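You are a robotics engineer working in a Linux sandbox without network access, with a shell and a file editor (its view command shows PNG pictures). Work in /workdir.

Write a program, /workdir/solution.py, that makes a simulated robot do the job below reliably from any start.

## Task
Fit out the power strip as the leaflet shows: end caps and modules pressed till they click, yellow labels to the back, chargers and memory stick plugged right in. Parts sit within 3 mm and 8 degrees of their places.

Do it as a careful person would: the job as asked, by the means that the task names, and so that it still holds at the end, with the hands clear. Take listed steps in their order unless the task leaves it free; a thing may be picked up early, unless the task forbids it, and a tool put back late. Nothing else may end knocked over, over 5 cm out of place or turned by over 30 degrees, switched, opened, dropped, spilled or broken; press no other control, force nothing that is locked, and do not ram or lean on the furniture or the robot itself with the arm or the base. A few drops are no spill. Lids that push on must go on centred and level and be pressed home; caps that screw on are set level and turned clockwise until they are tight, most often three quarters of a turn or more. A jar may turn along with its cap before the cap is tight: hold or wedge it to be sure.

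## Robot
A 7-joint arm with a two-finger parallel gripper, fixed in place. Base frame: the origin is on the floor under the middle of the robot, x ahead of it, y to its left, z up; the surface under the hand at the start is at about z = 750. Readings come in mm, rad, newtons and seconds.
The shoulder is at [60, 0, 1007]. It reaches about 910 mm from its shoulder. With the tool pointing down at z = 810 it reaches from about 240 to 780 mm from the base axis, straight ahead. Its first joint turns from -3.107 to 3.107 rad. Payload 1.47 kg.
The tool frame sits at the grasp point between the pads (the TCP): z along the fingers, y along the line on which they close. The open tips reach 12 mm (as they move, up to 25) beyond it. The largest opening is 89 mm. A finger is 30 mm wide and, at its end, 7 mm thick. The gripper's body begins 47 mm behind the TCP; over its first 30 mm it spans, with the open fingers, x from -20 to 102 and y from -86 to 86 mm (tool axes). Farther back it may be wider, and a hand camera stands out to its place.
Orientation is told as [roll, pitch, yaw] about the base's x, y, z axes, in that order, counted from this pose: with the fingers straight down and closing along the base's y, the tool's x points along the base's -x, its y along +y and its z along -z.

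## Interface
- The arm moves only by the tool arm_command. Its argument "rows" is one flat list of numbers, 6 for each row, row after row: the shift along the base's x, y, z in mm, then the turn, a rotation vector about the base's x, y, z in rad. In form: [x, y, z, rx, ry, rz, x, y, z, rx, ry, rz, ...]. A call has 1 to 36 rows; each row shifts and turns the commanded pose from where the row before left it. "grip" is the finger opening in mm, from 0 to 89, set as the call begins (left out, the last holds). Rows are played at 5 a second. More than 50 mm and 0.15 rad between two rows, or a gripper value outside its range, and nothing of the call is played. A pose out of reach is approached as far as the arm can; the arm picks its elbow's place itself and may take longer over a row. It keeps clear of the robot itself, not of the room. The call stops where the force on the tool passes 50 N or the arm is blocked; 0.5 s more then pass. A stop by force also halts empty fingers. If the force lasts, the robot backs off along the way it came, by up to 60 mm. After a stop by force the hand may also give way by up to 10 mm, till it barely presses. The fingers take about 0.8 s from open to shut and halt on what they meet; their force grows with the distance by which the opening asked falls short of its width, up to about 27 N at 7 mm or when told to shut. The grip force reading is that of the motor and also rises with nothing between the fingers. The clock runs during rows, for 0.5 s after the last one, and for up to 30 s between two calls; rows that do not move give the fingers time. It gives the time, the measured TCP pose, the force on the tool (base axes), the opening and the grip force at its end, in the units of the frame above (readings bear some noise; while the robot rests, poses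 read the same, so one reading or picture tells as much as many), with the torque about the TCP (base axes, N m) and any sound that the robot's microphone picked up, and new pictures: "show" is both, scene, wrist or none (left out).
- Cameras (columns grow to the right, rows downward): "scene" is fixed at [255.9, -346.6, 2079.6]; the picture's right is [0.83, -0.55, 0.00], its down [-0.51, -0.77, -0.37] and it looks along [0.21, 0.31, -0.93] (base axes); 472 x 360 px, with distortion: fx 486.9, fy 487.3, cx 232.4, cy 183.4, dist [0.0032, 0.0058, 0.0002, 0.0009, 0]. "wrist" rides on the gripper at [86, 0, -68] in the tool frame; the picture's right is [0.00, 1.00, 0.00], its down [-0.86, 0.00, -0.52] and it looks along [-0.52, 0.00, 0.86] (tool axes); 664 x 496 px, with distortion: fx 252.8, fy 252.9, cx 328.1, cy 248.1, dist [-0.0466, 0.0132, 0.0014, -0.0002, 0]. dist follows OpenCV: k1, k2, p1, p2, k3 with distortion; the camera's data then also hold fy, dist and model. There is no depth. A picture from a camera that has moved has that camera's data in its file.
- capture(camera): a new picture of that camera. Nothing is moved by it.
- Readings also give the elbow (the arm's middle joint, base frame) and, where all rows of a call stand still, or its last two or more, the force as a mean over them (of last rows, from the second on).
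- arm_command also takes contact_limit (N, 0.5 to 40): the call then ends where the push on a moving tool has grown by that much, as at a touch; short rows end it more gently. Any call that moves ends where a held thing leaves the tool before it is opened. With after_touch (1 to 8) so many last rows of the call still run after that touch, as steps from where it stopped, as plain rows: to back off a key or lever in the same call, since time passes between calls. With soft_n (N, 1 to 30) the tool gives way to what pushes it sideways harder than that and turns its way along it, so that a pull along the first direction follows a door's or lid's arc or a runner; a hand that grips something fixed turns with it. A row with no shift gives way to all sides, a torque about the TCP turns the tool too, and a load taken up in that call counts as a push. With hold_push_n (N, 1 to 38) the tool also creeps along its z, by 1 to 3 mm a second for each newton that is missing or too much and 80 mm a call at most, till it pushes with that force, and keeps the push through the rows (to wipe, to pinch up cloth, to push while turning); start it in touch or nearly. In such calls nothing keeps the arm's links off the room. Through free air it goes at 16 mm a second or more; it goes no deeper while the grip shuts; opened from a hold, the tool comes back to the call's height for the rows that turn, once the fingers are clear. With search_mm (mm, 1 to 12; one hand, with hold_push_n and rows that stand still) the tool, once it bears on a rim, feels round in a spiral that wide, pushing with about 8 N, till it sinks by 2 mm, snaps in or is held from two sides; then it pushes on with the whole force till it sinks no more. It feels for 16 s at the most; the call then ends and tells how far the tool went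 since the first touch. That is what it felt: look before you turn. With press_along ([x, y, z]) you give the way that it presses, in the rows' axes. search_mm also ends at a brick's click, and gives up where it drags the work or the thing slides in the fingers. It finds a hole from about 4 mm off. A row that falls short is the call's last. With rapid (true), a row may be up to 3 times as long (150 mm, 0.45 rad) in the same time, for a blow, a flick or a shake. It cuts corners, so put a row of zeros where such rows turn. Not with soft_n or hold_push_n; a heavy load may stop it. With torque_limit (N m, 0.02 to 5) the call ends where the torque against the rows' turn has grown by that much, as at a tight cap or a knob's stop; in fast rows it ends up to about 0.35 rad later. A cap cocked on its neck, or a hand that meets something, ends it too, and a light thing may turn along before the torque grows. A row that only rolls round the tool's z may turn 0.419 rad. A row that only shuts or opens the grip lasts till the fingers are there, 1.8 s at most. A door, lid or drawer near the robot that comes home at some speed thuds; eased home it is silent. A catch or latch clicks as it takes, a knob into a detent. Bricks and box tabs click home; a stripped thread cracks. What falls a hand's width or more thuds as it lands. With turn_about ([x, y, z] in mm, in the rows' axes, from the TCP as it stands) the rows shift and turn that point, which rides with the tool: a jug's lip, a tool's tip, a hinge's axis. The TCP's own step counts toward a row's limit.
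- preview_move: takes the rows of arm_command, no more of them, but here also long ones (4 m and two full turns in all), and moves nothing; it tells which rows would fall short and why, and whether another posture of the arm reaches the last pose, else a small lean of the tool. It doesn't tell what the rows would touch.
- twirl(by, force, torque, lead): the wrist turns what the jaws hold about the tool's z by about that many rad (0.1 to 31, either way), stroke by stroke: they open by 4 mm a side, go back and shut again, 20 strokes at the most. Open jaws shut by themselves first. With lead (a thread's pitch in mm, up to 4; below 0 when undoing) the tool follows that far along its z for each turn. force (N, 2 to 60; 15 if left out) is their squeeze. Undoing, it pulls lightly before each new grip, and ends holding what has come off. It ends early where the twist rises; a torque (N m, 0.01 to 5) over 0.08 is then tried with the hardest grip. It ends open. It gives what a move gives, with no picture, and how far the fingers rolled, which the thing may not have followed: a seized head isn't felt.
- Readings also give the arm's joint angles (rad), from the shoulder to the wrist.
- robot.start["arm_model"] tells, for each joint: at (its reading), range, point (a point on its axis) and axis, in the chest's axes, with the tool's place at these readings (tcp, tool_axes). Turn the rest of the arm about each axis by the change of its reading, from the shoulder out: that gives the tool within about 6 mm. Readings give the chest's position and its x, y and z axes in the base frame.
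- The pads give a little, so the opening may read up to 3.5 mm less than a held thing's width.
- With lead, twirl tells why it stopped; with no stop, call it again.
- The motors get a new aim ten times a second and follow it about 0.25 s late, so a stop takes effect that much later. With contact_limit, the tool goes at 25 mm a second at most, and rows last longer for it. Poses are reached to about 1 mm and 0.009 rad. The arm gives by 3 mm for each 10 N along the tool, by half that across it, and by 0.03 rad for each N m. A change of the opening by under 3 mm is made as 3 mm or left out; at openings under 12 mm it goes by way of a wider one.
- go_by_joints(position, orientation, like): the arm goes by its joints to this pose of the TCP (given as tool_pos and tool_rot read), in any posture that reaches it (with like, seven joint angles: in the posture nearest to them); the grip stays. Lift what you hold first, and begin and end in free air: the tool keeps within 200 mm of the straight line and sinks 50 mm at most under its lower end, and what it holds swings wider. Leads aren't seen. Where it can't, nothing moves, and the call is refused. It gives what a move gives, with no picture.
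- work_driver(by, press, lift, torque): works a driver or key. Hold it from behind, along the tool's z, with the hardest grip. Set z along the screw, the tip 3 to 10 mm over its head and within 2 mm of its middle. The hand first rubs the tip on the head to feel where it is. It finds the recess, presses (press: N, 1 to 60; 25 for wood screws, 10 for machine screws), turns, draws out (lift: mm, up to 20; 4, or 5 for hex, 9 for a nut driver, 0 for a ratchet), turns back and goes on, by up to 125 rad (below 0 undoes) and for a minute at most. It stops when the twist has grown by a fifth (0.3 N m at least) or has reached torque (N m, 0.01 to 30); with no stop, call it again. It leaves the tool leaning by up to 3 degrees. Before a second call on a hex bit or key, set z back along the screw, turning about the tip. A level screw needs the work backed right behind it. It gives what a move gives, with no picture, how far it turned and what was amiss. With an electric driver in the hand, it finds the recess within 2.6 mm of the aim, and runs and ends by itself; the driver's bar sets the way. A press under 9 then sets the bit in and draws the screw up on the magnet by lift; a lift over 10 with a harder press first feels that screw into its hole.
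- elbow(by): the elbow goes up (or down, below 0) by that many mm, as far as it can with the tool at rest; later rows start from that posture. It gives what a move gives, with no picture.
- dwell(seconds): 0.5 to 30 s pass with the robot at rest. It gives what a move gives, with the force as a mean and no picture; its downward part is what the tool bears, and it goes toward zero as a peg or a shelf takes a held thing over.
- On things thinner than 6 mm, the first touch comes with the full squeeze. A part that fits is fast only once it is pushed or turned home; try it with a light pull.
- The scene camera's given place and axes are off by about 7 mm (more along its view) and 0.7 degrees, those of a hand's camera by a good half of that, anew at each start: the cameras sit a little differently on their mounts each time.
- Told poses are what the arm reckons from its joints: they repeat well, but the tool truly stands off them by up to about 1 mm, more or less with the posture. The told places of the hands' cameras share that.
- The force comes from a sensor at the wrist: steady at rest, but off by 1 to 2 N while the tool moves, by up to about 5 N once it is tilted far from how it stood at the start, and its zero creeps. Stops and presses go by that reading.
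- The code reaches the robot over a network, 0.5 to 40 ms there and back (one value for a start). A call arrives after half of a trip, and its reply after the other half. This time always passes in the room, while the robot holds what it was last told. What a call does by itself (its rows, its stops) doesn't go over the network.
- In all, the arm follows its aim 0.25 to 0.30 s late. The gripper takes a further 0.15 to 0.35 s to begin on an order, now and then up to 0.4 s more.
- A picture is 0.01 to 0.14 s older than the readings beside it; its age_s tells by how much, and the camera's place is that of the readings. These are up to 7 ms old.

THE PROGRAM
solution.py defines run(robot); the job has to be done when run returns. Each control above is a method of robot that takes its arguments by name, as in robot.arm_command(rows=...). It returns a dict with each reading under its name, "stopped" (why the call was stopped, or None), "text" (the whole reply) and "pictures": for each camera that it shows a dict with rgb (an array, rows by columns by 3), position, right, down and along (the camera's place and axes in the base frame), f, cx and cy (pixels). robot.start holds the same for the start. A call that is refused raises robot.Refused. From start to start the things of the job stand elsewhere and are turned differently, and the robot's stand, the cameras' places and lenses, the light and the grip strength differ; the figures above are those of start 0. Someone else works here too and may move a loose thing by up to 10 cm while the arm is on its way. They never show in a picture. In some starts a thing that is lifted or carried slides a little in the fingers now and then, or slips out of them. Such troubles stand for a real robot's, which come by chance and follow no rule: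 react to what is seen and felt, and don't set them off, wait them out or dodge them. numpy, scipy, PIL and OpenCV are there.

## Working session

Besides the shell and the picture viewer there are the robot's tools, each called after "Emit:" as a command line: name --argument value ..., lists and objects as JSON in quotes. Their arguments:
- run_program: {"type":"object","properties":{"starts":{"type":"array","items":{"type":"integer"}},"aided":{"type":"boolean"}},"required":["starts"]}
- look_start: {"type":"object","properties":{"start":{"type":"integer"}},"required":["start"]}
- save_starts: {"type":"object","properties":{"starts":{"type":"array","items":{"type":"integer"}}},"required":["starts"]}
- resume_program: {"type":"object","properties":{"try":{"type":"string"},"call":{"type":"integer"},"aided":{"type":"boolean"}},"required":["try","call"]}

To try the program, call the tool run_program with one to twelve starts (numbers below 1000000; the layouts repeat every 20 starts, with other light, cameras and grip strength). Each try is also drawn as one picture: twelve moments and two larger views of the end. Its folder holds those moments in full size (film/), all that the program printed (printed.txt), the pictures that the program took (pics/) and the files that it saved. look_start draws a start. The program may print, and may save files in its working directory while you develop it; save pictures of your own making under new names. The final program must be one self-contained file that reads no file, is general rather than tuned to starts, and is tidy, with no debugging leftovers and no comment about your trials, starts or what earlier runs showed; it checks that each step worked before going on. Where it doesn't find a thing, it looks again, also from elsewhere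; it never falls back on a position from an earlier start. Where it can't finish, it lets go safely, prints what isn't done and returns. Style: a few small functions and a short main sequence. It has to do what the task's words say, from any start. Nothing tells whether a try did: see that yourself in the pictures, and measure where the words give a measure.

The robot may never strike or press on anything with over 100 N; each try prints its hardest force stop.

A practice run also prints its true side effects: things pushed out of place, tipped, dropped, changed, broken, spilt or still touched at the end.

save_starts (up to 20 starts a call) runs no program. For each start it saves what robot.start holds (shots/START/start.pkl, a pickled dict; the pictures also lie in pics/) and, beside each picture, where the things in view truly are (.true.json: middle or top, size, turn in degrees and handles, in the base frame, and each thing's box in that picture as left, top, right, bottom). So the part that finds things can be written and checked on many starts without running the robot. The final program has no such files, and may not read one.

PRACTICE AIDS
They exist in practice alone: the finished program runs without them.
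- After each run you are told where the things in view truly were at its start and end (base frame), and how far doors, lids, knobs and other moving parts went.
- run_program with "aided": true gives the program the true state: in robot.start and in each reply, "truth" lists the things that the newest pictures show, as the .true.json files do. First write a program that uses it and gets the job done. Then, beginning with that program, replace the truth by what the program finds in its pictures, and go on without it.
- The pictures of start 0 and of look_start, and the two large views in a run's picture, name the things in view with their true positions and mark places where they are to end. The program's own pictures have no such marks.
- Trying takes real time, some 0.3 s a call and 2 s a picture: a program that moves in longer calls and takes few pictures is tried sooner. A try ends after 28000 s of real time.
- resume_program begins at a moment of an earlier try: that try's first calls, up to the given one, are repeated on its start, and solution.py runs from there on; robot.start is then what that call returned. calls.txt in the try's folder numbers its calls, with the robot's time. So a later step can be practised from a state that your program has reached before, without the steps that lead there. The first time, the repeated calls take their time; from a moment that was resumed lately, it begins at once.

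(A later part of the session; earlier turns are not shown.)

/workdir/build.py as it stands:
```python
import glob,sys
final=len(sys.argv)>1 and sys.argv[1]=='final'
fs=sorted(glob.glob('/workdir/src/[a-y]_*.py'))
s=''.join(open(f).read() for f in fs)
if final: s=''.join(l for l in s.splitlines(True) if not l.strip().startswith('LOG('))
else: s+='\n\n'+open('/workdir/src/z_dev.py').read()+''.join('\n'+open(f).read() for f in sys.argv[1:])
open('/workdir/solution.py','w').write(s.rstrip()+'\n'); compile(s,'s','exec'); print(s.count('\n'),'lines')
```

```bash
cd /workdir && cat src/c_see.py src/d_hand.py
```

```text
# ---------------------------------------------------------------- seeing

DOWNWARD = turn(PI * Y)
MOUNT_LEEWAY = np.array([4, 4, 6, 0.008, 0.008, 0.008])
STANDING = np.diag([10, 10, 2, 0.01, 0.01, 0.2])
LEVEL = np.diag([10, 10, 5, 0.0001, 0.0001, 0.2])
SLIDING = np.diag([3, 3, 0.2, 0.0001, 0.0001, 0.02])
UNCALIBRATED = np.diag([10, 10, 8, 0.02, 0.02, 0.1])


def tool_pose(reading):
    rotation = Rotation.from_euler('xyz', reading['tool_rot']).as_rotvec()
    return shift(reading['tool_pos']) @ turn(rotation) @ DOWNWARD


def tip_reach(opening):
    """How far the fingertips stand out beyond the TCP."""
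    return np.interp(opening, (0, 9, 30, 45, 58, 70, 89), (24.7, 25.4, 25.2, 23.8, 21.9, 18.8, 12.5))


def finger_blocks(opening):
    """Boxes round the fingers and their links, in the tool frame."""
    tip, pad = tip_reach(opening), opening / 2
    return [block((-wide, wide), (side * pad, side * (pad + thick)), (tip - back, tip - front))
            for side in (-1, 1)
            for wide, thick, front, back in ((15, 7, 0, 14), (15, 13, 14, 38), (18, 20, 36, 50), (18, 45, 48, 70))]


def ramp(values, zero, one):
    return np.clip((values - zero) / (one - zero), 0, 1)


class View:
    """An undistorted wrist picture, white balanced on the table, and its camera."""

    def __init__(self, picture, reading, mount):
        self.lens = np.array([[picture['f'], 0, picture['cx']], [0, picture['fy'], picture['cy']], [0, 0, 1]])
        axes = np.array([picture['right'], picture['down'], picture['along']]).T
        self.told = shift(picture['position']) @ turn(Rotation.from_matrix(axes).as_rotvec())
        self.tool, self.opening, self.mount = tool_pose(reading), reading['opening'], mount
        self.image = cv2.undistort(picture['rgb'].astype(np.float32), self.lens, np.array(picture['dist']))
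        self.mask_hand()
        pixels = self.image[self.free][::7]
        level = pixels.sum(1)
        table = (level >= np.percentile(level, 60)) & (level <= np.percentile(level, 85))
        self.image = cv2.GaussianBlur(self.image / np.median(pixels[table], axis=0), (0, 0), 0.7)

    def mask_hand(self, *held):
        """Mark the pixels that the hand, and the solids that it holds, leave free."""
        hand = np.zeros(self.image.shape[:2], np.uint8)
        for solid in (*finger_blocks(self.opening), *held):
            outline = self.project(place(self.tool, solid.corners)).round().astype(np.int32)
            cv2.fillConvexPoly(hand, cv2.convexHull(outline), 1)
        hand[int(self.project(place(self.tool, [18, 0, -38]))[1]):] = 1
        hand[[0, -1]] = hand[:, [0, -1]] = 1
        self.free = cv2.dilate(hand, np.ones((9, 9), np.uint8)) == 0

    @cached_property
    def tints(self):
        """How well each pixel fits each of the COLOURS."""
        hue, saturation, value = cv2.split(cv2.cvtColor(self.image, cv2.COLOR_RGB2HSV))
        plain = ramp(saturation * value, 0.17, 0.09)
        vivid = ramp(saturation, 0.15, 0.3) * ramp(saturation * value, 0.04, 0.1)
        return np.array([plain * ramp(value, 0.55, 0.33),
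                         plain * ramp(value, 0.8, 0.4),
                         plain * ramp(value, 0.1, 0.2) * ramp(value, 0.7, 0.55),
                         plain * ramp(value, 0.4, 0.65),
                         *(vivid * ramp(abs((hue - own + 180) % 360 - 180), 22, 10) for own in HUES.values())])

    def grain(self, blur):
        """Edge strength, and the same times the cosine and sine of twice the edge's slant."""
        dx, dy = (cv2.Sobel(self.image, cv2.CV_32F, *order) / 8 for order in ((1, 0), (0, 1)))
        tensor = np.dstack([dx * dx + dy * dy, dx * dx - dy * dy, 2 * dx * dy]).reshape(*self.free.shape, 3, 3).sum(3)
        power = tensor[..., :1] + 1e-9
        grain = tensor / power * ramp(np.sqrt(power), 0.015, 0.05) * self.free[..., None]
        return cv2.GaussianBlur(grain, (0, 0), blur) * max(1, 0.6 * blur)

    def camera(self, mount=None):
        mount = self.mount if mount is None else mount
        return self.told @ shift(mount[:3]) @ turn(mount[3:])

    def project(self, points, mount=None):
        rays = place(inverse(self.camera(mount)), points) @ self.lens.T
        return rays[..., :2] / np.maximum(rays[..., 2:], 1)

    def pixel(self, uv):
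        """Index of the nearest pixel."""
        rows, columns = self.free.shape
        return (np.clip(uv[..., 1] + 0.5, 0, rows - 1).astype(int),
                np.clip(uv[..., 0] + 0.5, 0, columns - 1).astype(int))

    def shows(self, shape, pose):
        """Whether most of the shape lies in the free part of the picture."""
        return self.free[self.pixel(self.project(place(pose, shape.points)))].mean() > 0.7

    def edge_offsets(self, uv, normals, reach):
        """Distance along each normal to the likeliest edge, and that edge's contrast."""
        across = np.arange(-reach - 1, reach + 1.1, 0.5)
        grid = (uv[:, None, None] + across[:, None, None] * normals[:, None, None]
                + np.arange(-2, 3)[:, None] * (normals[:, ::-1] * [1, -1])[:, None, None])
        samples = cv2.remap(self.image, grid.reshape(len(uv), -1, 2).astype(np.float32), None, cv2.INTER_CUBIC)
        profile = samples.reshape(len(uv), len(across), -1, 3).mean(2)
        slope = np.linalg.norm(profile[:, 2:] - profile[:, :-2], axis=2)
        before, at, after, across = slope[:, :-2], slope[:, 1:-1], slope[:, 2:], across[2:-2]
        merit = (at >= before) * (at > after) * np.minimum(at, 0.12) * np.exp(-2 * (across / reach) ** 2)
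        best = np.arange(len(uv)), merit.argmax(1)
        fine = (before - after)[best] / np.minimum((before - 2 * at + after)[best], -1e-9) / 4
        return across[best[1]] + np.clip(fine, -0.3, 0.3), np.where(merit[best] > 0, at[best], 0)


def edge_matches(shape, pose, view, reach):
    """Model edge points in sight, their normals in the picture, the edges found, their contrast and weight."""
    weights = shape.edges_seen(place(inverse(pose), view.camera()[:3, 3]))
    uv = view.project(place(pose, shape.points))
    along = view.project(place(pose, shape.points + shape.directions)) - uv
    lengths = np.linalg.norm(along, axis=1)
    keep = (weights > 0) & (lengths > 0.25 * np.median(lengths)) & view.free[view.pixel(uv)]
    if not keep.any():
        return None
    normals = unit(along[keep])[:, ::-1] * [1, -1]
    offsets, contrast = view.edge_offsets(uv[keep], normals, reach)
    return shape.points[keep], normals, uv[keep] + offsets[:, None] * normals, contrast, weights[keep]


def fit(shape, pose, views, leeway, reaches=(6, 4, 3, 2), own_poses=None):
    """The pose that lays the model's edges on those in the pictures.

    leeway holds, as columns, the likely errors of the given pose (shift and turn). Given the pose
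    that each view shows on its own, the error of the camera's mount is fitted too, and written
    into the array that the views share.
    """
    pivot, mount, count = place(pose, shape.middle), views[0].mount, leeway.shape[1]
    calibrate = own_poses is not None
    state = np.r_[np.zeros(count), mount / MOUNT_LEEWAY if calibrate else []]

    def unpack(values):
        return (nudged(pose, leeway @ values[:count], pivot),
                values[count:] * MOUNT_LEEWAY if calibrate else mount)

    def misses(values):
        guess, error = unpack(values)
        return np.concatenate([((view.project(place(guess, points), error) - found) * normals).sum(1)
                               for view, (points, normals, found, *_) in matches])

    for reach in reaches:
        guesses, own_poses = own_poses or [unpack(state)[0]] * len(views), None
        matches = [(view, edge_matches(shape, guess, view, reach)) for view, guess in zip(views, guesses)]
        matches = [match for match in matches if match[1]]
        if not matches:
            break
        trust = np.concatenate([ramp(contrast, 0, 0.1) ** 2 * weights for _, (*_, contrast, weights) in matches])
        here = misses(state)
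        slopes = np.array([misses(state + 0.001 * e) - here for e in np.eye(len(state))]) / 0.001
        for _ in range(4):
            miss = misses(state)
            weighted = slopes * trust / (1 + (miss / (0.2 * reach)) ** 2)
            state -= np.linalg.solve(weighted @ slopes.T + np.eye(len(state)), weighted @ miss + state)
        mount[:] = unpack(state)[1]
    return unpack(state)[0]


def colour_score(colours, seen, fits):
    """Mean fit of the face samples seen, with small patches of colour counting for more."""
    member = (colours[:, None] == np.unique(colours)).astype(np.float32)
    weights = np.sqrt(seen @ member)
    return (((seen * fits) @ member) / (weights + 1e-6)).sum(-1) / (weights.sum(-1) + 1e-6)


def likeness(shape, pose, view):
    """From 0 to 1: how well the picture bears out the shape at that pose."""
    match = edge_matches(shape, pose, view, 2)
    if not match:
        return 0.0
    points, _, found, contrast, weights = match
    miss = np.linalg.norm(view.project(place(pose, points)) - found, axis=1)
    edges = np.average(ramp(contrast, 0.01, 0.04) * ramp(miss, 1.5, 0.6), weights=weights)
    pixel = view.pixel(view.project(place(pose, shape.spots)))
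    facing = shape.spots_seen(place(inverse(pose), view.camera()[:3, 3]))
    seen = facing * view.free[pixel]
    colours = colour_score(shape.colours, seen, view.tints[(shape.colours, *pixel)])
    return edges * colours * ramp(seen.sum() / facing.sum(), 0.1, 0.4)


def rough_poses(shape, rest, view, sites, count):
    """The likeliest poses of a shape that rests so at one of the sites, with any turn."""
    camera, middle = view.camera(), place(rest, shape.middle)
    scale = view.lens[0, 0] / np.linalg.norm(sites.mean(0) + middle - camera[:3, 3])
    grain, tints = view.grain(1.5 * scale), np.where(view.free, view.tints, 0.5)
    main = cv2.dilate(view.tints[COLOURS.index(shape.solids[0].colour)], np.ones((int(16 * scale),) * 2))
    busy = cv2.blur(grain[..., 0], (int(2 * shape.radius * scale),) * 2)
    sites = sites[((main > 0.5) & (busy > 0.05))[view.pixel(view.project(sites + middle))]]
    edges = slice(None, None, len(shape.points) // 100 + 1)
    spots = np.concatenate([group[::len(group) // 60 + 1] for group in
                            (np.flatnonzero(shape.colours == c) for c in np.unique(shape.colours))])
    to_picture = view.lens @ camera[:3, :3].T
    rays = (to_picture @ (sites - camera[:3, 3]).T).astype(np.float32)

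    def pixels(points, among):
        u, v, w = rays[:, among, None] + (to_picture @ points.T).astype(np.float32)[:, None]
        u, v = np.clip(u / w, 0, grain.shape[1] - 1), np.clip(v / w, 0, grain.shape[0] - 1)
        return u, v, (v + 0.5).astype(np.int32) * grain.shape[1] + (u + 0.5).astype(np.int32)

    def scores_at(pose):
        sight = ((camera[:3, 3] - sites - middle) @ (pose[:3, :3] @ Shape.SIGHTS.T)).argmax(1)
        index = pixels(place(pose, shape.spots[spots]), slice(None))[2] + shape.colours[spots] * view.free.size
        scores = colour_score(shape.colours[spots], shape.sight_tables[1][:, spots][sight], tints.take(index))
        good = scores > 0.45
        u, v, index = pixels(place(pose, shape.points[edges]), good)
        du, dv, dw = (to_picture @ pose[:3, :3] @ shape.directions[edges].T).astype(np.float32)
        du, dv, found = du - u * dw, dv - v * dw, grain.reshape(-1, 3).take(index, axis=0)
        along = ((dv * dv - du * du) * found[..., 1] - 2 * du * dv * found[..., 2]) / (du * du + dv * dv + 1e-9)
        seen = shape.sight_tables[0][:, edges][sight[good]]
        scores[good] *= (seen * np.clip(along, 0, 0.5)).sum(1) / seen.sum(1) * 2
        return scores * good

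    poses = [turn(Z * yaw) @ rest for yaw in np.linspace(0, 2 * PI, int(0.7 * shape.radius), endpoint=False)]
    scores, best = np.array([scores_at(pose) for pose in poses]), []
    while len(best) < count and scores.size and scores.max() > 0.05:
        i, j = np.unravel_index(scores.argmax(), scores.shape)
        best.append(shift(sites[j]) @ poses[i])
        scores[np.ix_(np.arange(i - 2, i + 3) % len(poses), np.linalg.norm(sites - sites[j], axis=1) < 12)] = 0
    return best


def sites_round(centre, radius, height):
    grid = 4.0 * np.mgrid[-radius // 4:radius // 4 + 1, -radius // 4:radius // 4 + 1, :1].reshape(3, -1).T
    return grid[np.linalg.norm(grid, axis=1) <= radius] + [*centre[:2], height]


def sites_under(view, height):
    return sites_round(view.camera()[:3, 3], 280, height)


def sightings(shape, rest, view, sites, leeway=STANDING, count=4):
    """Fitted poses of a shape that rests so at one of the sites, each with its likeness, best first."""
    fitted = [fit(shape, pose, [view], leeway) for pose in rough_poses(shape, rest, view, sites, count)]
    return sorted(((likeness(shape, pose, view), pose) for pose in fitted), key=first, reverse=True)


# ---------------------------------------------------------------- the arm

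SHOULDER = np.array([60, 0, 1007])
WIDE_OPEN = 89


def bearing(point):
    return np.arctan2(point[1], point[0] - SHOULDER[0])


def polar(angle, radius, height):
    return np.array([SHOULDER[0] + radius * np.cos(angle), radius * np.sin(angle), height])


def course(pose):
    """Place, tilt and yaw of a tool pose; the yaw is counted so that it never crosses the wrist's stop."""
    axis = np.cross(-Z, pose[:3, 2])
    tilt = unit(axis) * np.arctan2(np.linalg.norm(axis), -pose[2, 2])
    level, angle = turn(-tilt) @ pose, bearing(pose[:3, 3])
    return np.r_[pose[:3, 3], tilt, angle + (np.arctan2(-level[1, 0], -level[0, 0]) - angle) % (2 * PI)]


def waypoints(start, goal):
    ends = course(start), course(goal)
    change = ends[1] - ends[0]
    count = max(np.linalg.norm(change[:3]) / 45, (np.linalg.norm(change[3:6]) + abs(change[6])) / 0.14)
    return [shift(c[:3]) @ turn(c[3:6]) @ turn(Z * c[6]) @ DOWNWARD for c in np.linspace(*ends, int(count) + 2)]


def wrist_twist(pose):
    return abs(course(pose)[6] - bearing(pose[:3, 3]) - PI)


def reachable(pose):
    """Whether the arm gets to this tool pose, and a little above it."""
    wrist = place(pose, -247 * Z) - SHOULDER + [[0, 0, 0], [0, 0, 80]]
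    along = wrist @ pose[:3, 2]
    across = np.linalg.norm(np.cross(wrist, pose[:3, 2]), axis=1)
    return np.hypot(along, across - 76).max() < 632 and wrist_twist(pose) < 2.65


def camera_at(point, yaw, pitch):
    """The tool pose that puts the wrist camera at this point."""
    return shift(point) @ turn(Z * yaw) @ turn(Y * pitch) @ DOWNWARD @ shift([-86, 0, 68])


class Hand:
    """The arm with its gripper and camera."""

    def __init__(self, robot):
        self.robot, self.reading, self.mount = robot, robot.start, np.zeros(6)

    @property
    def pose(self):
        return tool_pose(self.reading)

    @property
    def force(self):
        return np.array(self.reading['wrist_force'])

    @property
    def opening(self):
        return self.reading['opening']

    def play(self, rows, **options):
        """Play rows and come to rest. True if a touch ended them; any other stop is trouble."""
        flat = [float(value) for value in np.r_[np.ravel(rows), np.zeros(6)]]
        self.reading = self.robot.arm_command(rows=flat, **options)
        stopped = self.reading['stopped']
        if stopped and 'as much as was asked' not in stopped:
            raise Trouble(stopped)
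        return bool(stopped)

    def nudge(self, step, **options):
        count = int(np.linalg.norm(step) / 40) + 1
        return self.play([np.r_[step / count, 0, 0, 0]] * count, **options)

    def move(self, goal, **options):
        poses = waypoints(self.pose, goal)
        rows = [np.r_[b[:3, 3] - a[:3, 3], rotation_of(b @ inverse(a))] for a, b in zip(poses, poses[1:])]
        for done in range(0, len(rows), 35):
            if self.play(rows[done:done + 35], **options):
                raise Trouble('the hand met something on its way')
        distance, angle = gap(self.pose, goal)
        if distance > 8 or angle > 0.06:
            raise Trouble('the arm fell short of a pose')

    def settle(self, goal):
        """Move, and trim away what the arm misses."""
        for _ in range(4):
            self.move(goal, contact_limit=8)
            if np.linalg.norm((self.pose - goal)[:2, 3]) < 0.4:
                break

    def grip(self, opening):
        self.play(np.zeros((3, 6)), grip=float(min(opening, WIDE_OPEN)))

    def rise(self, height):
        if height > self.pose[2, 3] + 2:
            self.nudge(Z * (height - self.pose[2, 3]))

    def home(self):
        self.rise(1030)
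        self.reading = self.robot.go_by_joints(position=[430, 0, 1030], orientation=[0, 0, PI],
                                               like=[0, 0, 0, 2, 0, 1.2, 0])

    def look(self):
        return View(self.robot.capture(camera='wrist')['pictures']['wrist'], self.reading, self.mount)

    def look_from(self, pose):
        self.move(pose)
        return self.look()

    def push(self, travel, force):
        """Push down till a click, till that force moves nothing more, or for that far; then ease off.

        Sideways force is relieved as it grows. True if it clicked.
        """
        floor, clicked = self.pose[2, 3] - travel, False
        self.nudge(-Z * travel, contact_limit=5)
        for _ in range(40):
            clicked = 'snap' in self.reading['text']
            height, borne = self.pose[2, 3], self.force[2]
            if clicked or height < floor + 1.5:
                break
            self.nudge(np.r_[self.force[:2] / 10, -np.clip((force + 2 - borne) / 2, 0, 3)])
            if min(borne, self.force[2]) > force and height - self.pose[2, 3] < 0.15:
                break
        clicked |= 'snap' in self.reading['text']
        self.ease()
        return clicked

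    def ease(self):
        for _ in range(4):
            if np.linalg.norm(self.force) > 3:
                self.nudge(self.force / [10, 10, 2])
```

```bash
cd /workdir && cat src/e_bench.py src/f_plan.py
```

```text
# ---------------------------------------------------------------- what is where

SURE = 0.55


class Relief:
    """The height of what stands on the table, on a grid of 1 mm, widened by a margin."""

    CORNER, SIZE = np.array([0, -800]), np.array([1000, 1600])

    def __init__(self, solids, floor, margin):
        heights = np.full(self.SIZE[::-1], floor, np.float32)
        for solid in sorted(solids, key=lambda solid: solid.corners[:, 2].max()):
            outline = cv2.convexHull((solid.corners[:, :2] - self.CORNER).round().astype(np.int32))
            cv2.fillConvexPoly(heights, outline, float(max(floor, solid.corners[:, 2].max())))
        self.heights = cv2.dilate(heights, np.ones((2 * margin + 1,) * 2))

    def room(self, pose, points):
        """How far these points could sink."""
        points = place(pose, points)
        column, row = np.clip(points[:, :2] - self.CORNER + 0.5, 0, self.SIZE - 1).astype(int).T
        return (points[:, 2] - self.heights[row, column]).min()


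class Bench:
    """The strip and the parts, as last seen."""

    def __init__(self, hand):
        self.hand, self.parts, self.fitted = hand, leaflet(), []
        self.strip, self.strip_shape, self.views = None, Shape(STRIP, 5), []
        self.grip = None    # the pose of a held part in the tool frame
        self.outlooks = cycle([(610, 0.35, 0), (520, 0.1, 0.15), (560, 0.6, -0.15)])

    @property
    def loose(self):
        return [part for part in self.parts if part not in self.fitted]

    def seat(self, part, height=None):
        return self.strip @ shift([part.along, 0, part.seat if height is None else height])

    def relief(self, floor, margin, without=None):
        things = [(self.strip_shape, self.strip)]
        things += [(part.shape, part.pose) for part in self.loose if part.pose is not None and part is not without]
        return Relief([solid.moved(pose) for shape, pose in things for solid in shape.solids], floor, margin)

    def add_to_strip(self, part):
        self.fitted.append(part)
        home = shift([part.along, 0, part.seat])
        self.strip_shape = Shape(self.strip_shape.solids + [solid.moved(home) for solid in part.shape.solids], 5)

    def survey(self):
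        """Look over the whole table, each time from other places, and find the strip and the loose parts."""
        radius, pitch, offset = next(self.outlooks)
        self.hand.rise(950)
        self.hand.grip(WIDE_OPEN)
        self.views = [self.hand.look_from(camera_at(polar(angle, radius, 1080), PI + angle, pitch))
                      for angle in np.linspace(0.7, -0.7, 5) + offset]
        self.find_strip()
        self.find_parts()

    def find_strip(self):
        shape, calibrated = self.strip_shape, self.strip is not None
        found = [sighting for view in self.views for sighting in
                 sightings(shape, shape.rests[0], view, sites_under(view, TABLE), LEVEL if calibrated else UNCALIBRATED)]
        score, pose = max(found, key=first, default=(0, None))
        LOG('strip', score, pose[:3, 3])
        if score < SURE:
            raise Trouble("the strip can't be found")
        pose = shift([*pose[:2, 3], TABLE]) @ shape.nearest_rest(pose)
        self.strip = fit(shape, pose, self.views, SLIDING) if calibrated else self.calibrate(pose)

    def calibrate(self, pose):
        """Look at the strip from all sides, to learn both its pose and how the camera truly sits."""
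        shape, views, own_poses = self.strip_shape, [], []
        self.hand.move(camera_at(polar(0, 480, 1080), PI, 0))
        for yaw, pitch, back, height in ((0.5, 0, 70, 220), (0.5, 0.5, 0, 220), (1, 0.25, 40, 240),
                                         (1.5, 0.5, 0, 220), (1.5, 0, 70, 220)):
            eye = pose[:3, 3] + place(turn(Z * yaw * PI), [-back, 0, height])
            view = self.hand.look_from(camera_at(eye, yaw * PI, pitch))
            found = sightings(shape, shape.rests[0], view, sites_round(pose[:3, 3], 120, TABLE), UNCALIBRATED)
            if found and found[0][0] > SURE:
                views.append(view)
                own_poses.append(found[0][1])
        if len(views) >= 3:
            pose = fit(shape, pose, views, LEVEL, (6, 4, 3, 2, 2), own_poses=own_poses)
            for view in views + self.views:
                view.mask_hand()
            LOG('calibrated', pose[:3, 3], self.hand.mount * [1, 1, 1, 57.3, 57.3, 57.3], [round(float(likeness(shape, pose, view)), 2) for view in views])
            if np.median([likeness(shape, pose, view) for view in views]) > 0.7:
                return pose
        self.hand.mount[:] = 0
        raise Trouble("the strip can't be made out from near by")

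    def find_parts(self):
        """Give each loose part its likeliest pose, the surest first. Most parts are found upright."""
        for part in self.loose:
            part.pose, part.staged = None, False
        claims = []
        for ways, enough in ((slice(0, 1), 0.6), (slice(1, None), 0.4)):
            claims += [(*self.borne_out(part.shape, pose), part) for part in self.loose if part.pose is None
                       for view in self.views for pose in self.candidates(part, view, ways)]
            for score, pose, part in sorted(claims, key=first, reverse=True):
                if score > enough and part.pose is None and self.unclaimed(part, pose):
                    part.pose = self.as_handed(part, pose, -Y)
                    LOG('found', part.name, score, ERR(part, part.pose))

    def candidates(self, part, view, ways, near=None):
        """Poses that one view suggests for a part that rests in one of these ways."""
        for rest in part.shape.rests[ways]:
            height = TABLE + (part.stand if rest[2, 2] > 0.9 else 2)
            sites = sites_under(view, height) if near is None else sites_round(near, 130, height)
            sites = sites[(abs(place(inverse(self.strip), sites)[:, :2]) > (150, 38)).any(1)]
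            yield from (pose for score, pose in sightings(part.shape, rest, view, sites) if score > 0.4)

    def borne_out(self, shape, pose):
        """The likeness and the pose on which the survey's views agree."""
        views = [view for view in self.views if view.shows(shape, pose)]
        if not views:
            return 0, pose
        pose = fit(shape, pose, views, STANDING, (3, 2))
        return np.mean(sorted([0.4] + [likeness(shape, pose, view) for view in views])[-3:]), pose

    def unclaimed(self, part, pose):
        """Whether no other part is known to be there."""
        others = [other.middle for other in self.loose if other.pose is not None and other is not part]
        return all(np.linalg.norm(place(pose, part.shape.middle) - other) > 22 for other in others)

    @staticmethod
    def as_handed(part, pose, way):
        """A plug looks the same both ways round: keep its x axis pointing that way."""
        return pose @ turn(Z * PI) if part.plug and pose[:3, 0] @ way < 0 else pose

    def look_for(self, part):
        """Take a close look at a part that should be under the hand, or else near by."""
        view, shape = self.hand.look(), part.shape
        sites = sites_round(part.middle, 12, place(part.pose, shape.corners)[:, 2].min())
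        found = sightings(shape, shape.nearest_rest(part.pose), view, sites)
        if not found or found[0][0] < SURE:
            LOG('not at its place', part.name, found and found[0][0], ERR(part, part.pose))
            found += [(likeness(shape, pose, view), pose) for pose in
                      self.candidates(part, view, slice(None), part.middle) if self.unclaimed(part, pose)]
        score, pose = max(found, key=first, default=(0, None))
        if score < SURE:
            raise Trouble(f'the {part.name} is not where it was')
        part.pose = self.as_handed(part, pose, part.pose[:3, 0])
        LOG('close', part.name, score, ERR(part, part.pose))

    def track_strip(self, view):
        shape = self.strip_shape
        pose = fit(shape, self.strip, [view], SLIDING)
        found = [(likeness(shape, pose, view), pose)]
        if found[0][0] < 0.7:
            found += sightings(shape, shape.rests[0], view, sites_round(pose[:3, 3], 120, self.strip[2, 3]), SLIDING)
        score, pose = max(found, key=first)
        LOG('track strip', found[0][0], score, (pose - self.strip)[:3, 3], np.degrees(rotation_of(pose @ inverse(self.strip))[2]))
        if score < SURE:
            raise Trouble('the strip is not where it was')
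        self.strip = pose

    def work_spots(self, part):
        """Patches of bare table within easy reach, the nearest to a part first."""
        relief, spots = self.relief(TABLE, 20, part), []
        for radius, angle in product((380, 420, 460), np.arange(-0.9, 0.91, 0.1)):
            spot = polar(angle, radius, TABLE)
            patch = sites_round(spot, 64, TABLE)
            pixels = [(view, view.pixel(view.project(patch))) for view in self.views]
            shades = [np.percentile(view.image[pixel].min(1), 3) for view, pixel in pixels if view.free[pixel].all()]
            if max(shades, default=0) > 0.72 and relief.room(np.eye(4), patch) > -1:
                spots.append(spot)
        return sorted(spots, key=lambda spot: np.linalg.norm(spot - part.middle))


# ---------------------------------------------------------------- choosing a grasp

SLACK = 10      # how much wider than a part the fingers open


@dataclass
class Grasp:
    tool: np.ndarray    # the tool's pose in the part's frame
    width: float
    cost: float


@cache
def hand_points(width):
    """Points throughout the hand, in the tool frame, as its fingers open from this width by SLACK."""
    fingers = [np.vstack([a.corners, b.corners]) for a, b in zip(finger_blocks(width), finger_blocks(width + SLACK))]
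    body = [[(-20, -86, -77), (102, 86, -47)], [(-50, -50, -250), (50, 50, -77)]]
    points = []
    for corners, spacing in [(box, 6) for box in fingers] + list(zip(body, (13, 35))):
        ends = zip(np.min(corners, axis=0), np.max(corners, axis=0))
        points += product(*(np.linspace(low, high, int((high - low) / spacing) + 2) for low, high in ends))
    return np.array(points)


@cache
def grasps(shape):
    """Ways to pinch a part's head across y or x. Much pad on it, near its middle, costs least."""
    corners, found = shape.solids[0].corners, []
    low, high = corners.min(0), corners.max(0)
    for spin, lean in product(np.arange(4) * PI / 2, np.radians(range(-180, 180, 10))):
        axes = turn(Z * spin) @ turn(Y * lean) @ DOWNWARD
        width = round(abs(axes[:3, 1]) @ (high - low))
        face = np.array(list(product(*([(a + b) / 2] if abs(across) > 0.5 else np.arange(a + 0.5, b)
                                       for a, b, across in zip(low, high, axes[:3, 1])))))
        x, _, z = (face @ axes[:3, :3]).T
        middle, nearest = shape.middle @ axes[:3, :3], (shape.corners @ axes[:3, 2]).min()
        for depth, offset in product((8.5, 12, 16, 20, 25), range(-18, 19, 3)):
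            centre, tip = x.mean() + offset, z.min() - 0.5 + depth
            area = np.sum((abs(x - centre) < 14.5) & (z < tip))
            if area > 30 and tip - nearest < 55:
                cost = 0.015 * abs(centre - middle[0]) - 0.7 * np.log(min(area, 350)) + abs(np.sin(spin))
                found.append(Grasp(axes @ shift([centre, 0, tip - tip_reach(width)]), width, cost + 0.005 * depth))
    return found


def pose_cost(tool, width, relief, most_lean, sunk=0):
    """What speaks against holding the hand like this; infinite if it can't be done."""
    lean = np.arccos(np.clip(-tool[2, 2], -1, 1))
    if lean > most_lean or abs(tool[2, 1]) > 0.25 or not reachable(tool):
        return np.inf
    room = relief.room(tool, hand_points(width))
    outreach = np.linalg.norm((place(tool, -150 * Z) - SHOULDER)[:2])
    return (1.5 * lean + 0.05 * wrist_twist(tool) + 0.004 * max(0, outreach - 650)
            + np.select([room < 1.5 - sunk, room < 1.5], [np.inf, 0.8], 0))


def goals(bench, part):
    """Where a part may go next, best first: a pose, whether it is the seat, and how far the hand may lean."""
    upright = part.pose[2, 2] > 0.9
    if upright or part.plug and part.staged:
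        yield bench.seat(part), True, 0.8 if part.plug else 0.2
    elif part.staged:
        inward = -polar(bearing(part.middle), 1, 0) + SHOULDER * X
        axis = max((s * part.pose[:3, i] for i in (0, 1) for s in (-1, 1)), key=lambda a: a @ np.cross(inward, Z))
        yield shift([*part.middle[:2], TABLE]) @ part.shape.nearest_rest(turn(axis * PI / 2) @ part.pose), False, 0.8
    if not (upright and part.plug):
        rest = part.shape.nearest_rest(part.pose)
        head = rest[:3, 2] if abs(rest[2, 2]) < 0.5 else rest[:3, 0]
        for spot, askew in product(bench.work_spots(part)[:6], (0, 0.6, -0.6)):
            yield shift(spot) @ turn(Z * (bearing(spot) + PI + askew - np.arctan2(head[1], head[0]))) @ rest, False, 0.6


def plan(bench, part):
    """A grasp that suits both the part as it lies and its next goal; the goal; whether that is its seat."""
    table = bench.relief(TABLE + 1, 2, part)
    around = table if part.staged else bench.relief(TABLE + 4, 3, part)
    picks = []
    for grasp in grasps(part.shape):
        tool = part.pose @ grasp.tool
        cost = grasp.cost + pose_cost(tool, grasp.width, around, 1.05 if part.staged else 0.55)
        if cost < np.inf:
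            may_meet_tray = not part.staged and place(tool, hand_points(grasp.width))[:, 2].min() < TABLE + 12
            picks.append((cost + 0.5 * may_meet_tray, grasp))
    for goal, is_seat, most_lean in goals(bench, part):
        sunk = part.mouth - part.seat - 8 if is_seat else 0
        cost, grasp = min(((cost + pose_cost(goal @ grasp.tool, grasp.width, table, most_lean, sunk), grasp)
                           for cost, grasp in picks), key=first, default=(np.inf, None))
        if cost < np.inf:
            return grasp, goal, is_seat
    raise Trouble(f'there is no way to take hold of the {part.name}')
```

```bash
cd /workdir && cat src/g_steps.py src/z_dev.py dev.py
```

```text
# ---------------------------------------------------------------- the steps

PRESS = 33


def travel(bench, goal, part=None, grip=None):
    """Take the hand to a pose, low over all that is on the way. grip is a held part's pose in the tool frame."""
    hand, points = bench.hand, hand_points(round(bench.hand.opening))
    if part:
        points = np.vstack([points, place(grip, part.shape.corners)])
    relief = bench.relief(TABLE + 48, 25, part)
    height = max(pose[2, 3] - relief.room(pose, points) for pose in waypoints(hand.pose, goal)) + 10
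    hand.rise(height)
    hand.move(shift(Z * max(0, height - goal[2, 3])) @ goal)
    if height > goal[2, 3] + 2:
        hand.move(goal, contact_limit=8)


def look_over(bench, part, tool):
    """Look at a part from above a tool pose, with the fingers out of the way."""
    relief = bench.relief(TABLE + 48, 10)
    travel(bench, shift(Z * max(50, 10 - relief.room(tool, hand_points(WIDE_OPEN)))) @ tool)
    bench.hand.grip(WIDE_OPEN)
    bench.look_for(part)


def pick(bench, part):
    """Take a part in a grasp that suits its next goal."""
    hand = bench.hand
    grasp, goal, is_seat = plan(bench, part)
    for _ in range(3):
        tool = part.pose @ grasp.tool
        look_over(bench, part, tool)
        grasp, goal, is_seat = plan(bench, part)
        if gap(tool, part.pose @ grasp.tool)[0] < 15:
            break
    tool = part.pose @ grasp.tool
    LOG('grasp', part.name, 'seat' if is_seat else goal[:3, 3], 'w', grasp.width, 'tcp', grasp.tool[:3, 3], 'z', grasp.tool[:3, 2], 'x', grasp.tool[:3, 0])
    drop = hand.pose[2, 3] - tool[2, 3]
    hand.move(shift(Z * drop) @ tool, grip=float(grasp.width + SLACK))
    if hand.nudge(tool[:3, 3] - hand.pose[:3, 3], contact_limit=5):
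        hand.nudge(2 * Z)
    if hand.pose[2, 3] > tool[2, 3] + 6:
        raise Trouble(f'the fingers met something beside the {part.name}')
    hand.grip(0)
    if not -3.5 < hand.opening - grasp.width < 2:
        raise Trouble(f'the fingers missed the {part.name}')
    bench.grip = shift((tool - hand.pose)[:3, 3] @ tool[:3, :3] * [1, 0, 1]) @ inverse(grasp.tool)
    hand.nudge(25 * Z, contact_limit=25)
    return goal, is_seat


def measure_grip(bench, part):
    """See how the part sits in the fingers, as it may slide and swivel there. Returns the view."""
    view = bench.hand.look()
    leeway = np.kron(np.eye(2), view.tool[:3, :3]) @ np.diag([2, 0.5, 3, 0.005, 0.05, 0.005])
    pads = place(view.tool, 18 * Z)
    found = []
    for swivel, slide in product((0, 0.15, -0.15), (0, 4, 8)):
        guess = nudged(view.tool @ bench.grip, np.r_[-Z * slide, view.tool[:3, 1] * swivel], pads)
        pose = fit(part.shape, guess, [view], leeway, (5, 3, 2, 2))
        found.append((likeness(part.shape, pose, view) - 0.004 * slide - 0.3 * abs(swivel), pose))
    score, pose = max(found, key=first)
    LOG('held', part.name, score, ERR(part, pose), 'moved', (inverse(view.tool) @ pose - bench.grip)[:3, 3], np.degrees(rotation_of(inverse(view.tool) @ pose @ inverse(bench.grip))))
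    if score > 0.35:
        bench.grip = inverse(view.tool) @ pose
    view.mask_hand(Solid(place(bench.grip, part.shape.corners)))
    return view


def bring(bench, part, pose):
    travel(bench, pose @ inverse(bench.grip), part, bench.grip)


def let_go(bench, part):
    hand = bench.hand
    part.pose, bench.grip = hand.pose @ bench.grip, None
    hand.grip(hand.opening + SLACK)
    hand.nudge(45 * Z)


def set_down(bench, part, pose):
    hand = bench.hand
    bring(bench, part, shift(30 * Z) @ pose)
    measure_grip(bench, part)
    hand.move(shift(8 * Z) @ pose @ inverse(bench.grip), contact_limit=8)
    hand.push(14, 4)
    let_go(bench, part)


def line_up(bench, part):
    """Hold the part just over its mouth, by sight."""
    for _ in range(3):
        before = bench.seat(part, 64) @ inverse(bench.grip)
        bring(bench, part, bench.seat(part, 64))
        bench.track_strip(measure_grip(bench, part))
        if gap(before, bench.seat(part, 64) @ inverse(bench.grip))[0] < 8:
            break
    bench.hand.move(bench.seat(part, 62) @ inverse(bench.grip), contact_limit=8)
    bench.hand.settle(bench.seat(part, part.mouth + 4) @ inverse(bench.grip))


def held_height(bench):
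    return (bench.hand.pose @ bench.grip)[2, 3] - bench.strip[2, 3]


def insert(bench, part):
    """Lead the held part into its place, press it as far as the fingers can follow, and let go."""
    hand = bench.hand
    for _ in range(3):
        line_up(bench, part)
        hand.push(11, 12)
        if held_height(bench) > part.mouth - 3:
            LOG('on the rim', held_height(bench))
            hand.play(np.zeros((2, 6)), hold_push_n=14, search_mm=4)
            hand.ease()
        if held_height(bench) < part.mouth - 3:
            break
    else:
        raise Trouble(f"the {part.name} won't go in")
    room = bench.relief(TABLE, 1, part).room(hand.pose, hand_points(round(hand.opening)))
    part.pressed = hand.push(max(1, min(room, held_height(bench) - part.seat + 6)), PRESS)
    LOG('inserted', part.name, part.pressed, 'over seat', held_height(bench) - part.seat, 'room', room)
    let_go(bench, part)


def press_home(bench, part):
    """Press on the part with the fingertips, to either side of its middle."""
    hand, corners = bench.hand, part.shape.solids[0].corners
    opening, top = max(0, np.ptp(corners[:, 0]) - 17), corners[:, 2].max()
    tool = min((bench.seat(part) @ shift(Z * (top + tip_reach(opening))) @ turn(Z * spin) @ DOWNWARD
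                for spin in (PI / 2, -PI / 2)), key=wrist_twist)
    above = (inverse(bench.seat(part)) @ part.pose)[2, 3] + 8
    travel(bench, shift(Z * (above + 20)) @ tool)
    hand.grip(opening)
    hand.settle(shift(Z * above) @ tool)
    clicked = hand.push(above + 5, PRESS)
    part.pressed = clicked or abs(hand.pose[2, 3] - tool[2, 3]) < 3
    LOG('pressed', part.name, clicked, 'over seat', hand.pose[2, 3] - tool[2, 3])
    part.pose = shift(Z * (hand.pose[2, 3] - tool[2, 3])) @ bench.seat(part)
    hand.nudge(45 * Z)


def check_place(bench, part):
    """Look at a part that was just put into the strip."""
    bench.hand.grip(WIDE_OPEN)
    view = bench.hand.look()
    guesses = [part.pose, bench.seat(part), bench.seat(part, part.seat + 4)]
    poses = [fit(part.shape, guess, [view], np.diag([1, 1, 3, 0.01, 0.01, 0.02]), (5, 3, 2)) for guess in guesses]
    score, part.pose = max(((likeness(part.shape, pose, view), pose) for pose in poses), key=first)
    LOG('check', part.name, score, (inverse(bench.seat(part)) @ part.pose)[:3, 3], ERR(part, part.pose))
    if score < 0.3:
        raise Trouble(f'the {part.name} is not seen in its place')


def in_mouth(bench, part):
    """Whether the part sticks in its place, the right way round, home or not."""
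    off = inverse(bench.seat(part)) @ part.pose
    return (np.linalg.norm(off[:2, 3]) < 3 and off[2, 3] < part.mouth - part.seat - 2
            and np.linalg.norm(rotation_of(off)) < 0.14)


def advance(bench, part):
    """Do the next thing for a part."""
    if part.pose is None:
        raise Trouble(f"the {part.name} can't be found")
    if in_mouth(bench, part):
        press_home(bench, part)
        return check_place(bench, part)
    part.pressed = False
    goal, is_seat = pick(bench, part)
    if is_seat:
        insert(bench, part)
        return check_place(bench, part)
    set_down(bench, part, goal)
    part.staged = True


def free_hand(bench, part):
    """After trouble: put back what is still held, and get clear."""
    hand = bench.hand
    hand.ease()
    if bench.grip is not None and hand.opening > 5:
        set_down(bench, part, part.pose)
    bench.grip = None
    if hand.opening > 5:
        hand.grip(hand.opening + 6)
    hand.rise(950)


def fit_part(bench, part):
    for _ in range(12):
        try:
            advance(bench, part)
            if part.pressed and in_mouth(bench, part):
                return bench.add_to_strip(part)
        except Trouble as trouble:
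            print(f'{part.name}: {trouble}; looking again')
            LOG('TROUBLE', trouble)
            free_hand(bench, part)
            bench.survey()
    raise Trouble(f'the {part.name} is not home after many tries')


def run(robot):
    bench = Bench(Hand(robot))
    try:
        bench.hand.home()
        bench.survey()
        for part in bench.parts:
            fit_part(bench, part)
        print('The strip is fitted out.')
    except (Trouble, robot.Refused) as trouble:
        print(f'Stopped: {trouble}. Not done:', ', '.join(part.name for part in bench.loose))
    bench.hand.rise(1000)
import pickle, time
np.set_printoptions(suppress=True, precision=2, linewidth=170)
LINES=[]; SHOTS=[]; ROBOT=[None]
class Spy:
    def __init__(s, robot): s.r=robot; s.start=robot.start; s.Refused=robot.Refused; s.n=0; s.last=robot.start; s.truth={}; s.tag=''
    def __getattr__(s, name):
        def call(**kw):
            s.n+=1; r=getattr(s.r,name)(**kw)
            if name=='capture':
                SHOTS.append(dict(n=s.n,last={k:v for k,v in s.last.items() if k not in('pictures','truth')},truth=r.get('truth'),pic={k:v for k,v in r['pictures']['wrist'].items() if k!='rgb'}))
                s.truth=r.get('truth') or []
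            elif 'tool_pos' in r:
                s.last=r
                extra=[l for l in r['text'].split('\n') if l.split(':')[0] not in ('time_s','tool_pos','tool_rot','wrist_force','moment','opening','grip_force','joint angles','elbow','chest position','chest axes') and not l.startswith(('joints allow','mean'))]
                LINES.append(f"   #{s.n} p{r['tool_pos']} r{r['tool_rot']} F{r['wrist_force']} op {r['opening']} { {k:v for k,v in kw.items() if k!='rows'} or ''} {[e[:150].replace('the force on the tool changed by as much as was asked','TOUCH').split('; the commanded')[0] for e in extra] or ''}")
            return r
        return call
def LOG(*a):
    LINES.append(f'@{ROBOT[0].n} '+' '.join(str(round(float(x),2)) if isinstance(x,(float,np.floating)) else str(x) for x in a))
def ERR(part,pose):
    name='end cap' if 'cap' in part.name else part.name
    ts=[t for t in ROBOT[0].truth if t['name']==name]
    c=place(pose,part.shape.middle); y=np.degrees(np.arctan2(-pose[0,1],pose[1,1])); tl=np.degrees(np.arccos(np.clip(pose[2,2],-1,1)))
    if not ts: return f'at {c.round(1)} yaw {y:.0f} tilt {tl:.0f}'
    t=min(ts,key=lambda t:np.linalg.norm(c-t['centre']))
    return f"at {c.round(1)} yaw {y:.0f} tilt {tl:.0f} ERR {(c-t['centre']).round(1)} dyaw {(y-t['yaw']+180)%360-180:.1f} ttilt {t['tilt']}"
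def main_dev(robot,f):
    spy=ROBOT[0]=Spy(robot)
    try: f(spy)
    except Exception:
        import traceback; print(traceback.format_exc()[-900:])
    finally:
        open('log.txt','w').write('\n'.join(LINES)); pickle.dump(SHOTS,open('shots.pkl','wb'))
_run=globals().get('run')
def run(robot): main_dev(robot,_run)
import numpy as np, pickle, glob, os, cv2, sys, time
np.set_printoptions(suppress=True,precision=2,linewidth=170,legacy="1.25")
src=''.join(open(f).read() for f in sorted(glob.glob('/workdir/src/[a-y]_*.py')))
exec(compile(src,'src','exec'))
STARTS=[20,21,22,24,25,28,29,31,32,35,36,38]
def raw(run,n): return pickle.load(open(f'{run}/{n}.pkl','rb'))
def mkview(run,n,mount):
    d=raw(run,n); v=View(d['pictures']['wrist'],d['last'],mount); v.truth=d.get('truth'); v.name=n; return v
def tpose(t):
    """pose from truth; lying ones assume roll about local y"""
    H=t['size'][2]; T=shift(t['centre'])@turn(Z*np.radians(t['yaw']))
    if t['tilt']>45: T=T@turn(Y*np.radians(t['tilt']))
    return T@shift([0,0,-H/2])
def yaw(T): return np.degrees(np.arctan2(-T[0,1],T[1,1]))
def crop(v,shape,T,size=300,pad=14,masked=False):
    uv=v.project(place(T,shape.corners)); c=(uv.min(0)+uv.max(0))/2; r=(uv.max(0)-uv.min(0)).max()/2+pad; s=size/2/r
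    M=np.array([[s,0,size/2-s*c[0]],[0,s,size/2-s*c[1]]])
    im=cv2.warpAffine((np.clip(v.image*.8,0,1)**.6*255).astype(np.uint8)[:,:,::-1].copy(),M,(size,size),flags=cv2.INTER_CUBIC)
    m=edge_matches(shape,T,v,2)
    if m:
        for a in v.project(place(T,m[0])): cv2.circle(im,tuple((a*s+M[:,2]).round().astype(int).tolist()),1,(0,0,255),-1)
    return im
def sheet(ims,out,cols=5):
    ims=list(ims)
    while len(ims)%cols: ims.append(ims[0]*0)
    cv2.imwrite(out,np.vstack([np.hstack(ims[i:i+cols]) for i in range(0,len(ims),cols)]))
def diag(v,shape,T,size=600,pad=14,masked=True,aspect=1):
    uv=v.project(place(T,shape.corners)); c=(uv.min(0)+uv.max(0))/2; r=(uv.max(0)-uv.min(0)).max()/2+pad; s=size/2/r
    M=np.array([[s,0,size/2-s*c[0]],[0,s,size/2*aspect-s*c[1]]])
    im=cv2.warpAffine((np.clip(v.image*.8,0,1)**.6*255).astype(np.uint8)[:,:,::-1].copy(),M,(size,int(size*aspect)),flags=cv2.INTER_CUBIC)
    P=lambda a:tuple((a*s+M[:,2]).round().astype(int).tolist())
    m=edge_matches(shape,T,v,2)
    if m:
        u=v.project(place(T,m[0])); g=ramp(m[3],.01,.04)*ramp(np.linalg.norm(u-m[2],axis=1),1.5,.6)
        for a,q in zip(u,g): cv2.circle(im,P(a),1,(0,255,0) if q>.5 else (0,0,255),-1)
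    u=v.project(place(T,shape.spots)); seen=shape.unhidden(shape.spots,place(inverse(T),v.camera()[:3,3])); f=v.tints[(shape.colours,*v.pixel(u))]
    for a,q in zip(u[seen],f[seen]):
        if q<.5: cv2.drawMarker(im,P(a),(255,128,0),cv2.MARKER_TILTED_CROSS,5)
    return im
def shots(run,mount=None,only=None):
    mount=np.zeros(6) if mount is None else mount; out=[]
    D=pickle.load(open(f'{run}/shots.pkl','rb')); F=sorted(glob.glob(f'{run}/pics/*_wrist.png'),key=lambda f:int(os.path.basename(f).split('_')[0]))[-len(D):]
    for d,f in zip(D,F):
        if only is not None and d['n'] not in only: continue
        p=dict(d['pic']); p['rgb']=cv2.imread(f)[:,:,::-1]
        v=View(p,d['last'],mount); v.truth=d['truth']; v.n=d['n']; out.append(v)
    return out
def LOG(*a): print(*a)
def plain(v,s=1): return cv2.resize((np.clip(v.image*.8,0,1)**.6*255).astype(np.uint8)[::-1,::-1,::-1],None,fx=s,fy=s,interpolation=cv2.INTER_AREA if s<1 else cv2.INTER_CUBIC)
def ERR(part,pose): return ''
class FakeHand:
    def __init__(s,m): s.mount=m
```

```bash
cd /workdir && python build.py
```

```text
1144 lines
```

Emit:
run_program --starts '[13]' --aided true

```text
start 13: the program ran to its end; ended at 528 s after 375 calls; force stops 0; side effects: none; picture: runs/009_start13/film.png
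truly, at the start (base frame, mm): power strip middle [570.0, 10.0, 771.0], turned -90.0 degrees; end cap middle [508.0, -278.0, 776.0], turned -85.0 degrees; end cap middle [526.0, -361.0, 776.0], turned -68.0 degrees; switch module middle [635.0, 315.0, 773.0], turned -86.0 degrees; white socket module middle [635.0, 237.0, 773.0], turned -96.0 degrees; orange socket module middle [635.0, 393.0, 773.0], turned -81.0 degrees; usb module middle [550.0, 285.0, 773.0], turned -93.0 degrees; network module middle [550.0, 395.0, 773.0], turned -85.0 degrees; video module middle [550.0, 232.0, 773.0], turned -98.0 degrees; blank module middle [550.0, 340.0, 773.0], turned -88.0 degrees; white charger middle [605.0, -313.0, 791.0], turned -78.0 degrees; black charger middle [589.0, -245.0, 791.0], turned -78.0 degrees; memory stick middle [620.0, -383.0, 791.0], turned -78.0 degrees; parts tray middle [615.0, 315.0, 755.0], turned -90.0 degrees
truly, at the end (base frame, mm): power strip middle [570.0, 10.0, 771.0], turned -90.0 degrees; end cap middle [570.0, -121.0, 781.0], turned 90.0 degrees; end cap middle [570.0, 141.0, 781.0], turned 90.0 degrees; switch module middle [570.0, 102.0, 784.0], turned -90.0 degrees; white socket module middle [570.0, 57.0, 784.0], turned -90.0 degrees; orange socket module middle [570.0, 11.0, 784.0], turned -90.0 degrees; usb module middle [570.0, -24.0, 783.0], turned -90.0 degrees; network module middle [570.0, -47.0, 784.0], turned -90.0 degrees; video module middle [570.0, -70.0, 784.0], turned -90.0 degrees; blank module middle [570.0, -94.0, 784.0], turned -90.0 degrees; white charger middle [570.0, 56.0, 819.0], turned -90.0 degrees; black charger middle [570.0, 10.0, 819.0], turned -90.0 degrees; memory stick middle [570.0,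 -24.0, 818.0], turned -90.0 degrees; spray head middle [816.0, -236.0, 884.0], turned -71.0 degrees; spray trigger middle [826.0, -265.0, 960.0], turned to -0.0 degrees (shut 0.0, open 19.0); leaflet middle [881.0, 62.0, 883.0], turned -93.0 degrees
truly, parts that move: spray trigger turns from 0 (shut) to 19 (open) degrees: -0 at the start, -0 to -0 on the way, -0 at the end; spray nozzle turns from 0 (shut) to 90 (open) degrees: 0 at the start, 0 to 0 on the way, 0 at the end
The strip is fitted out.
```

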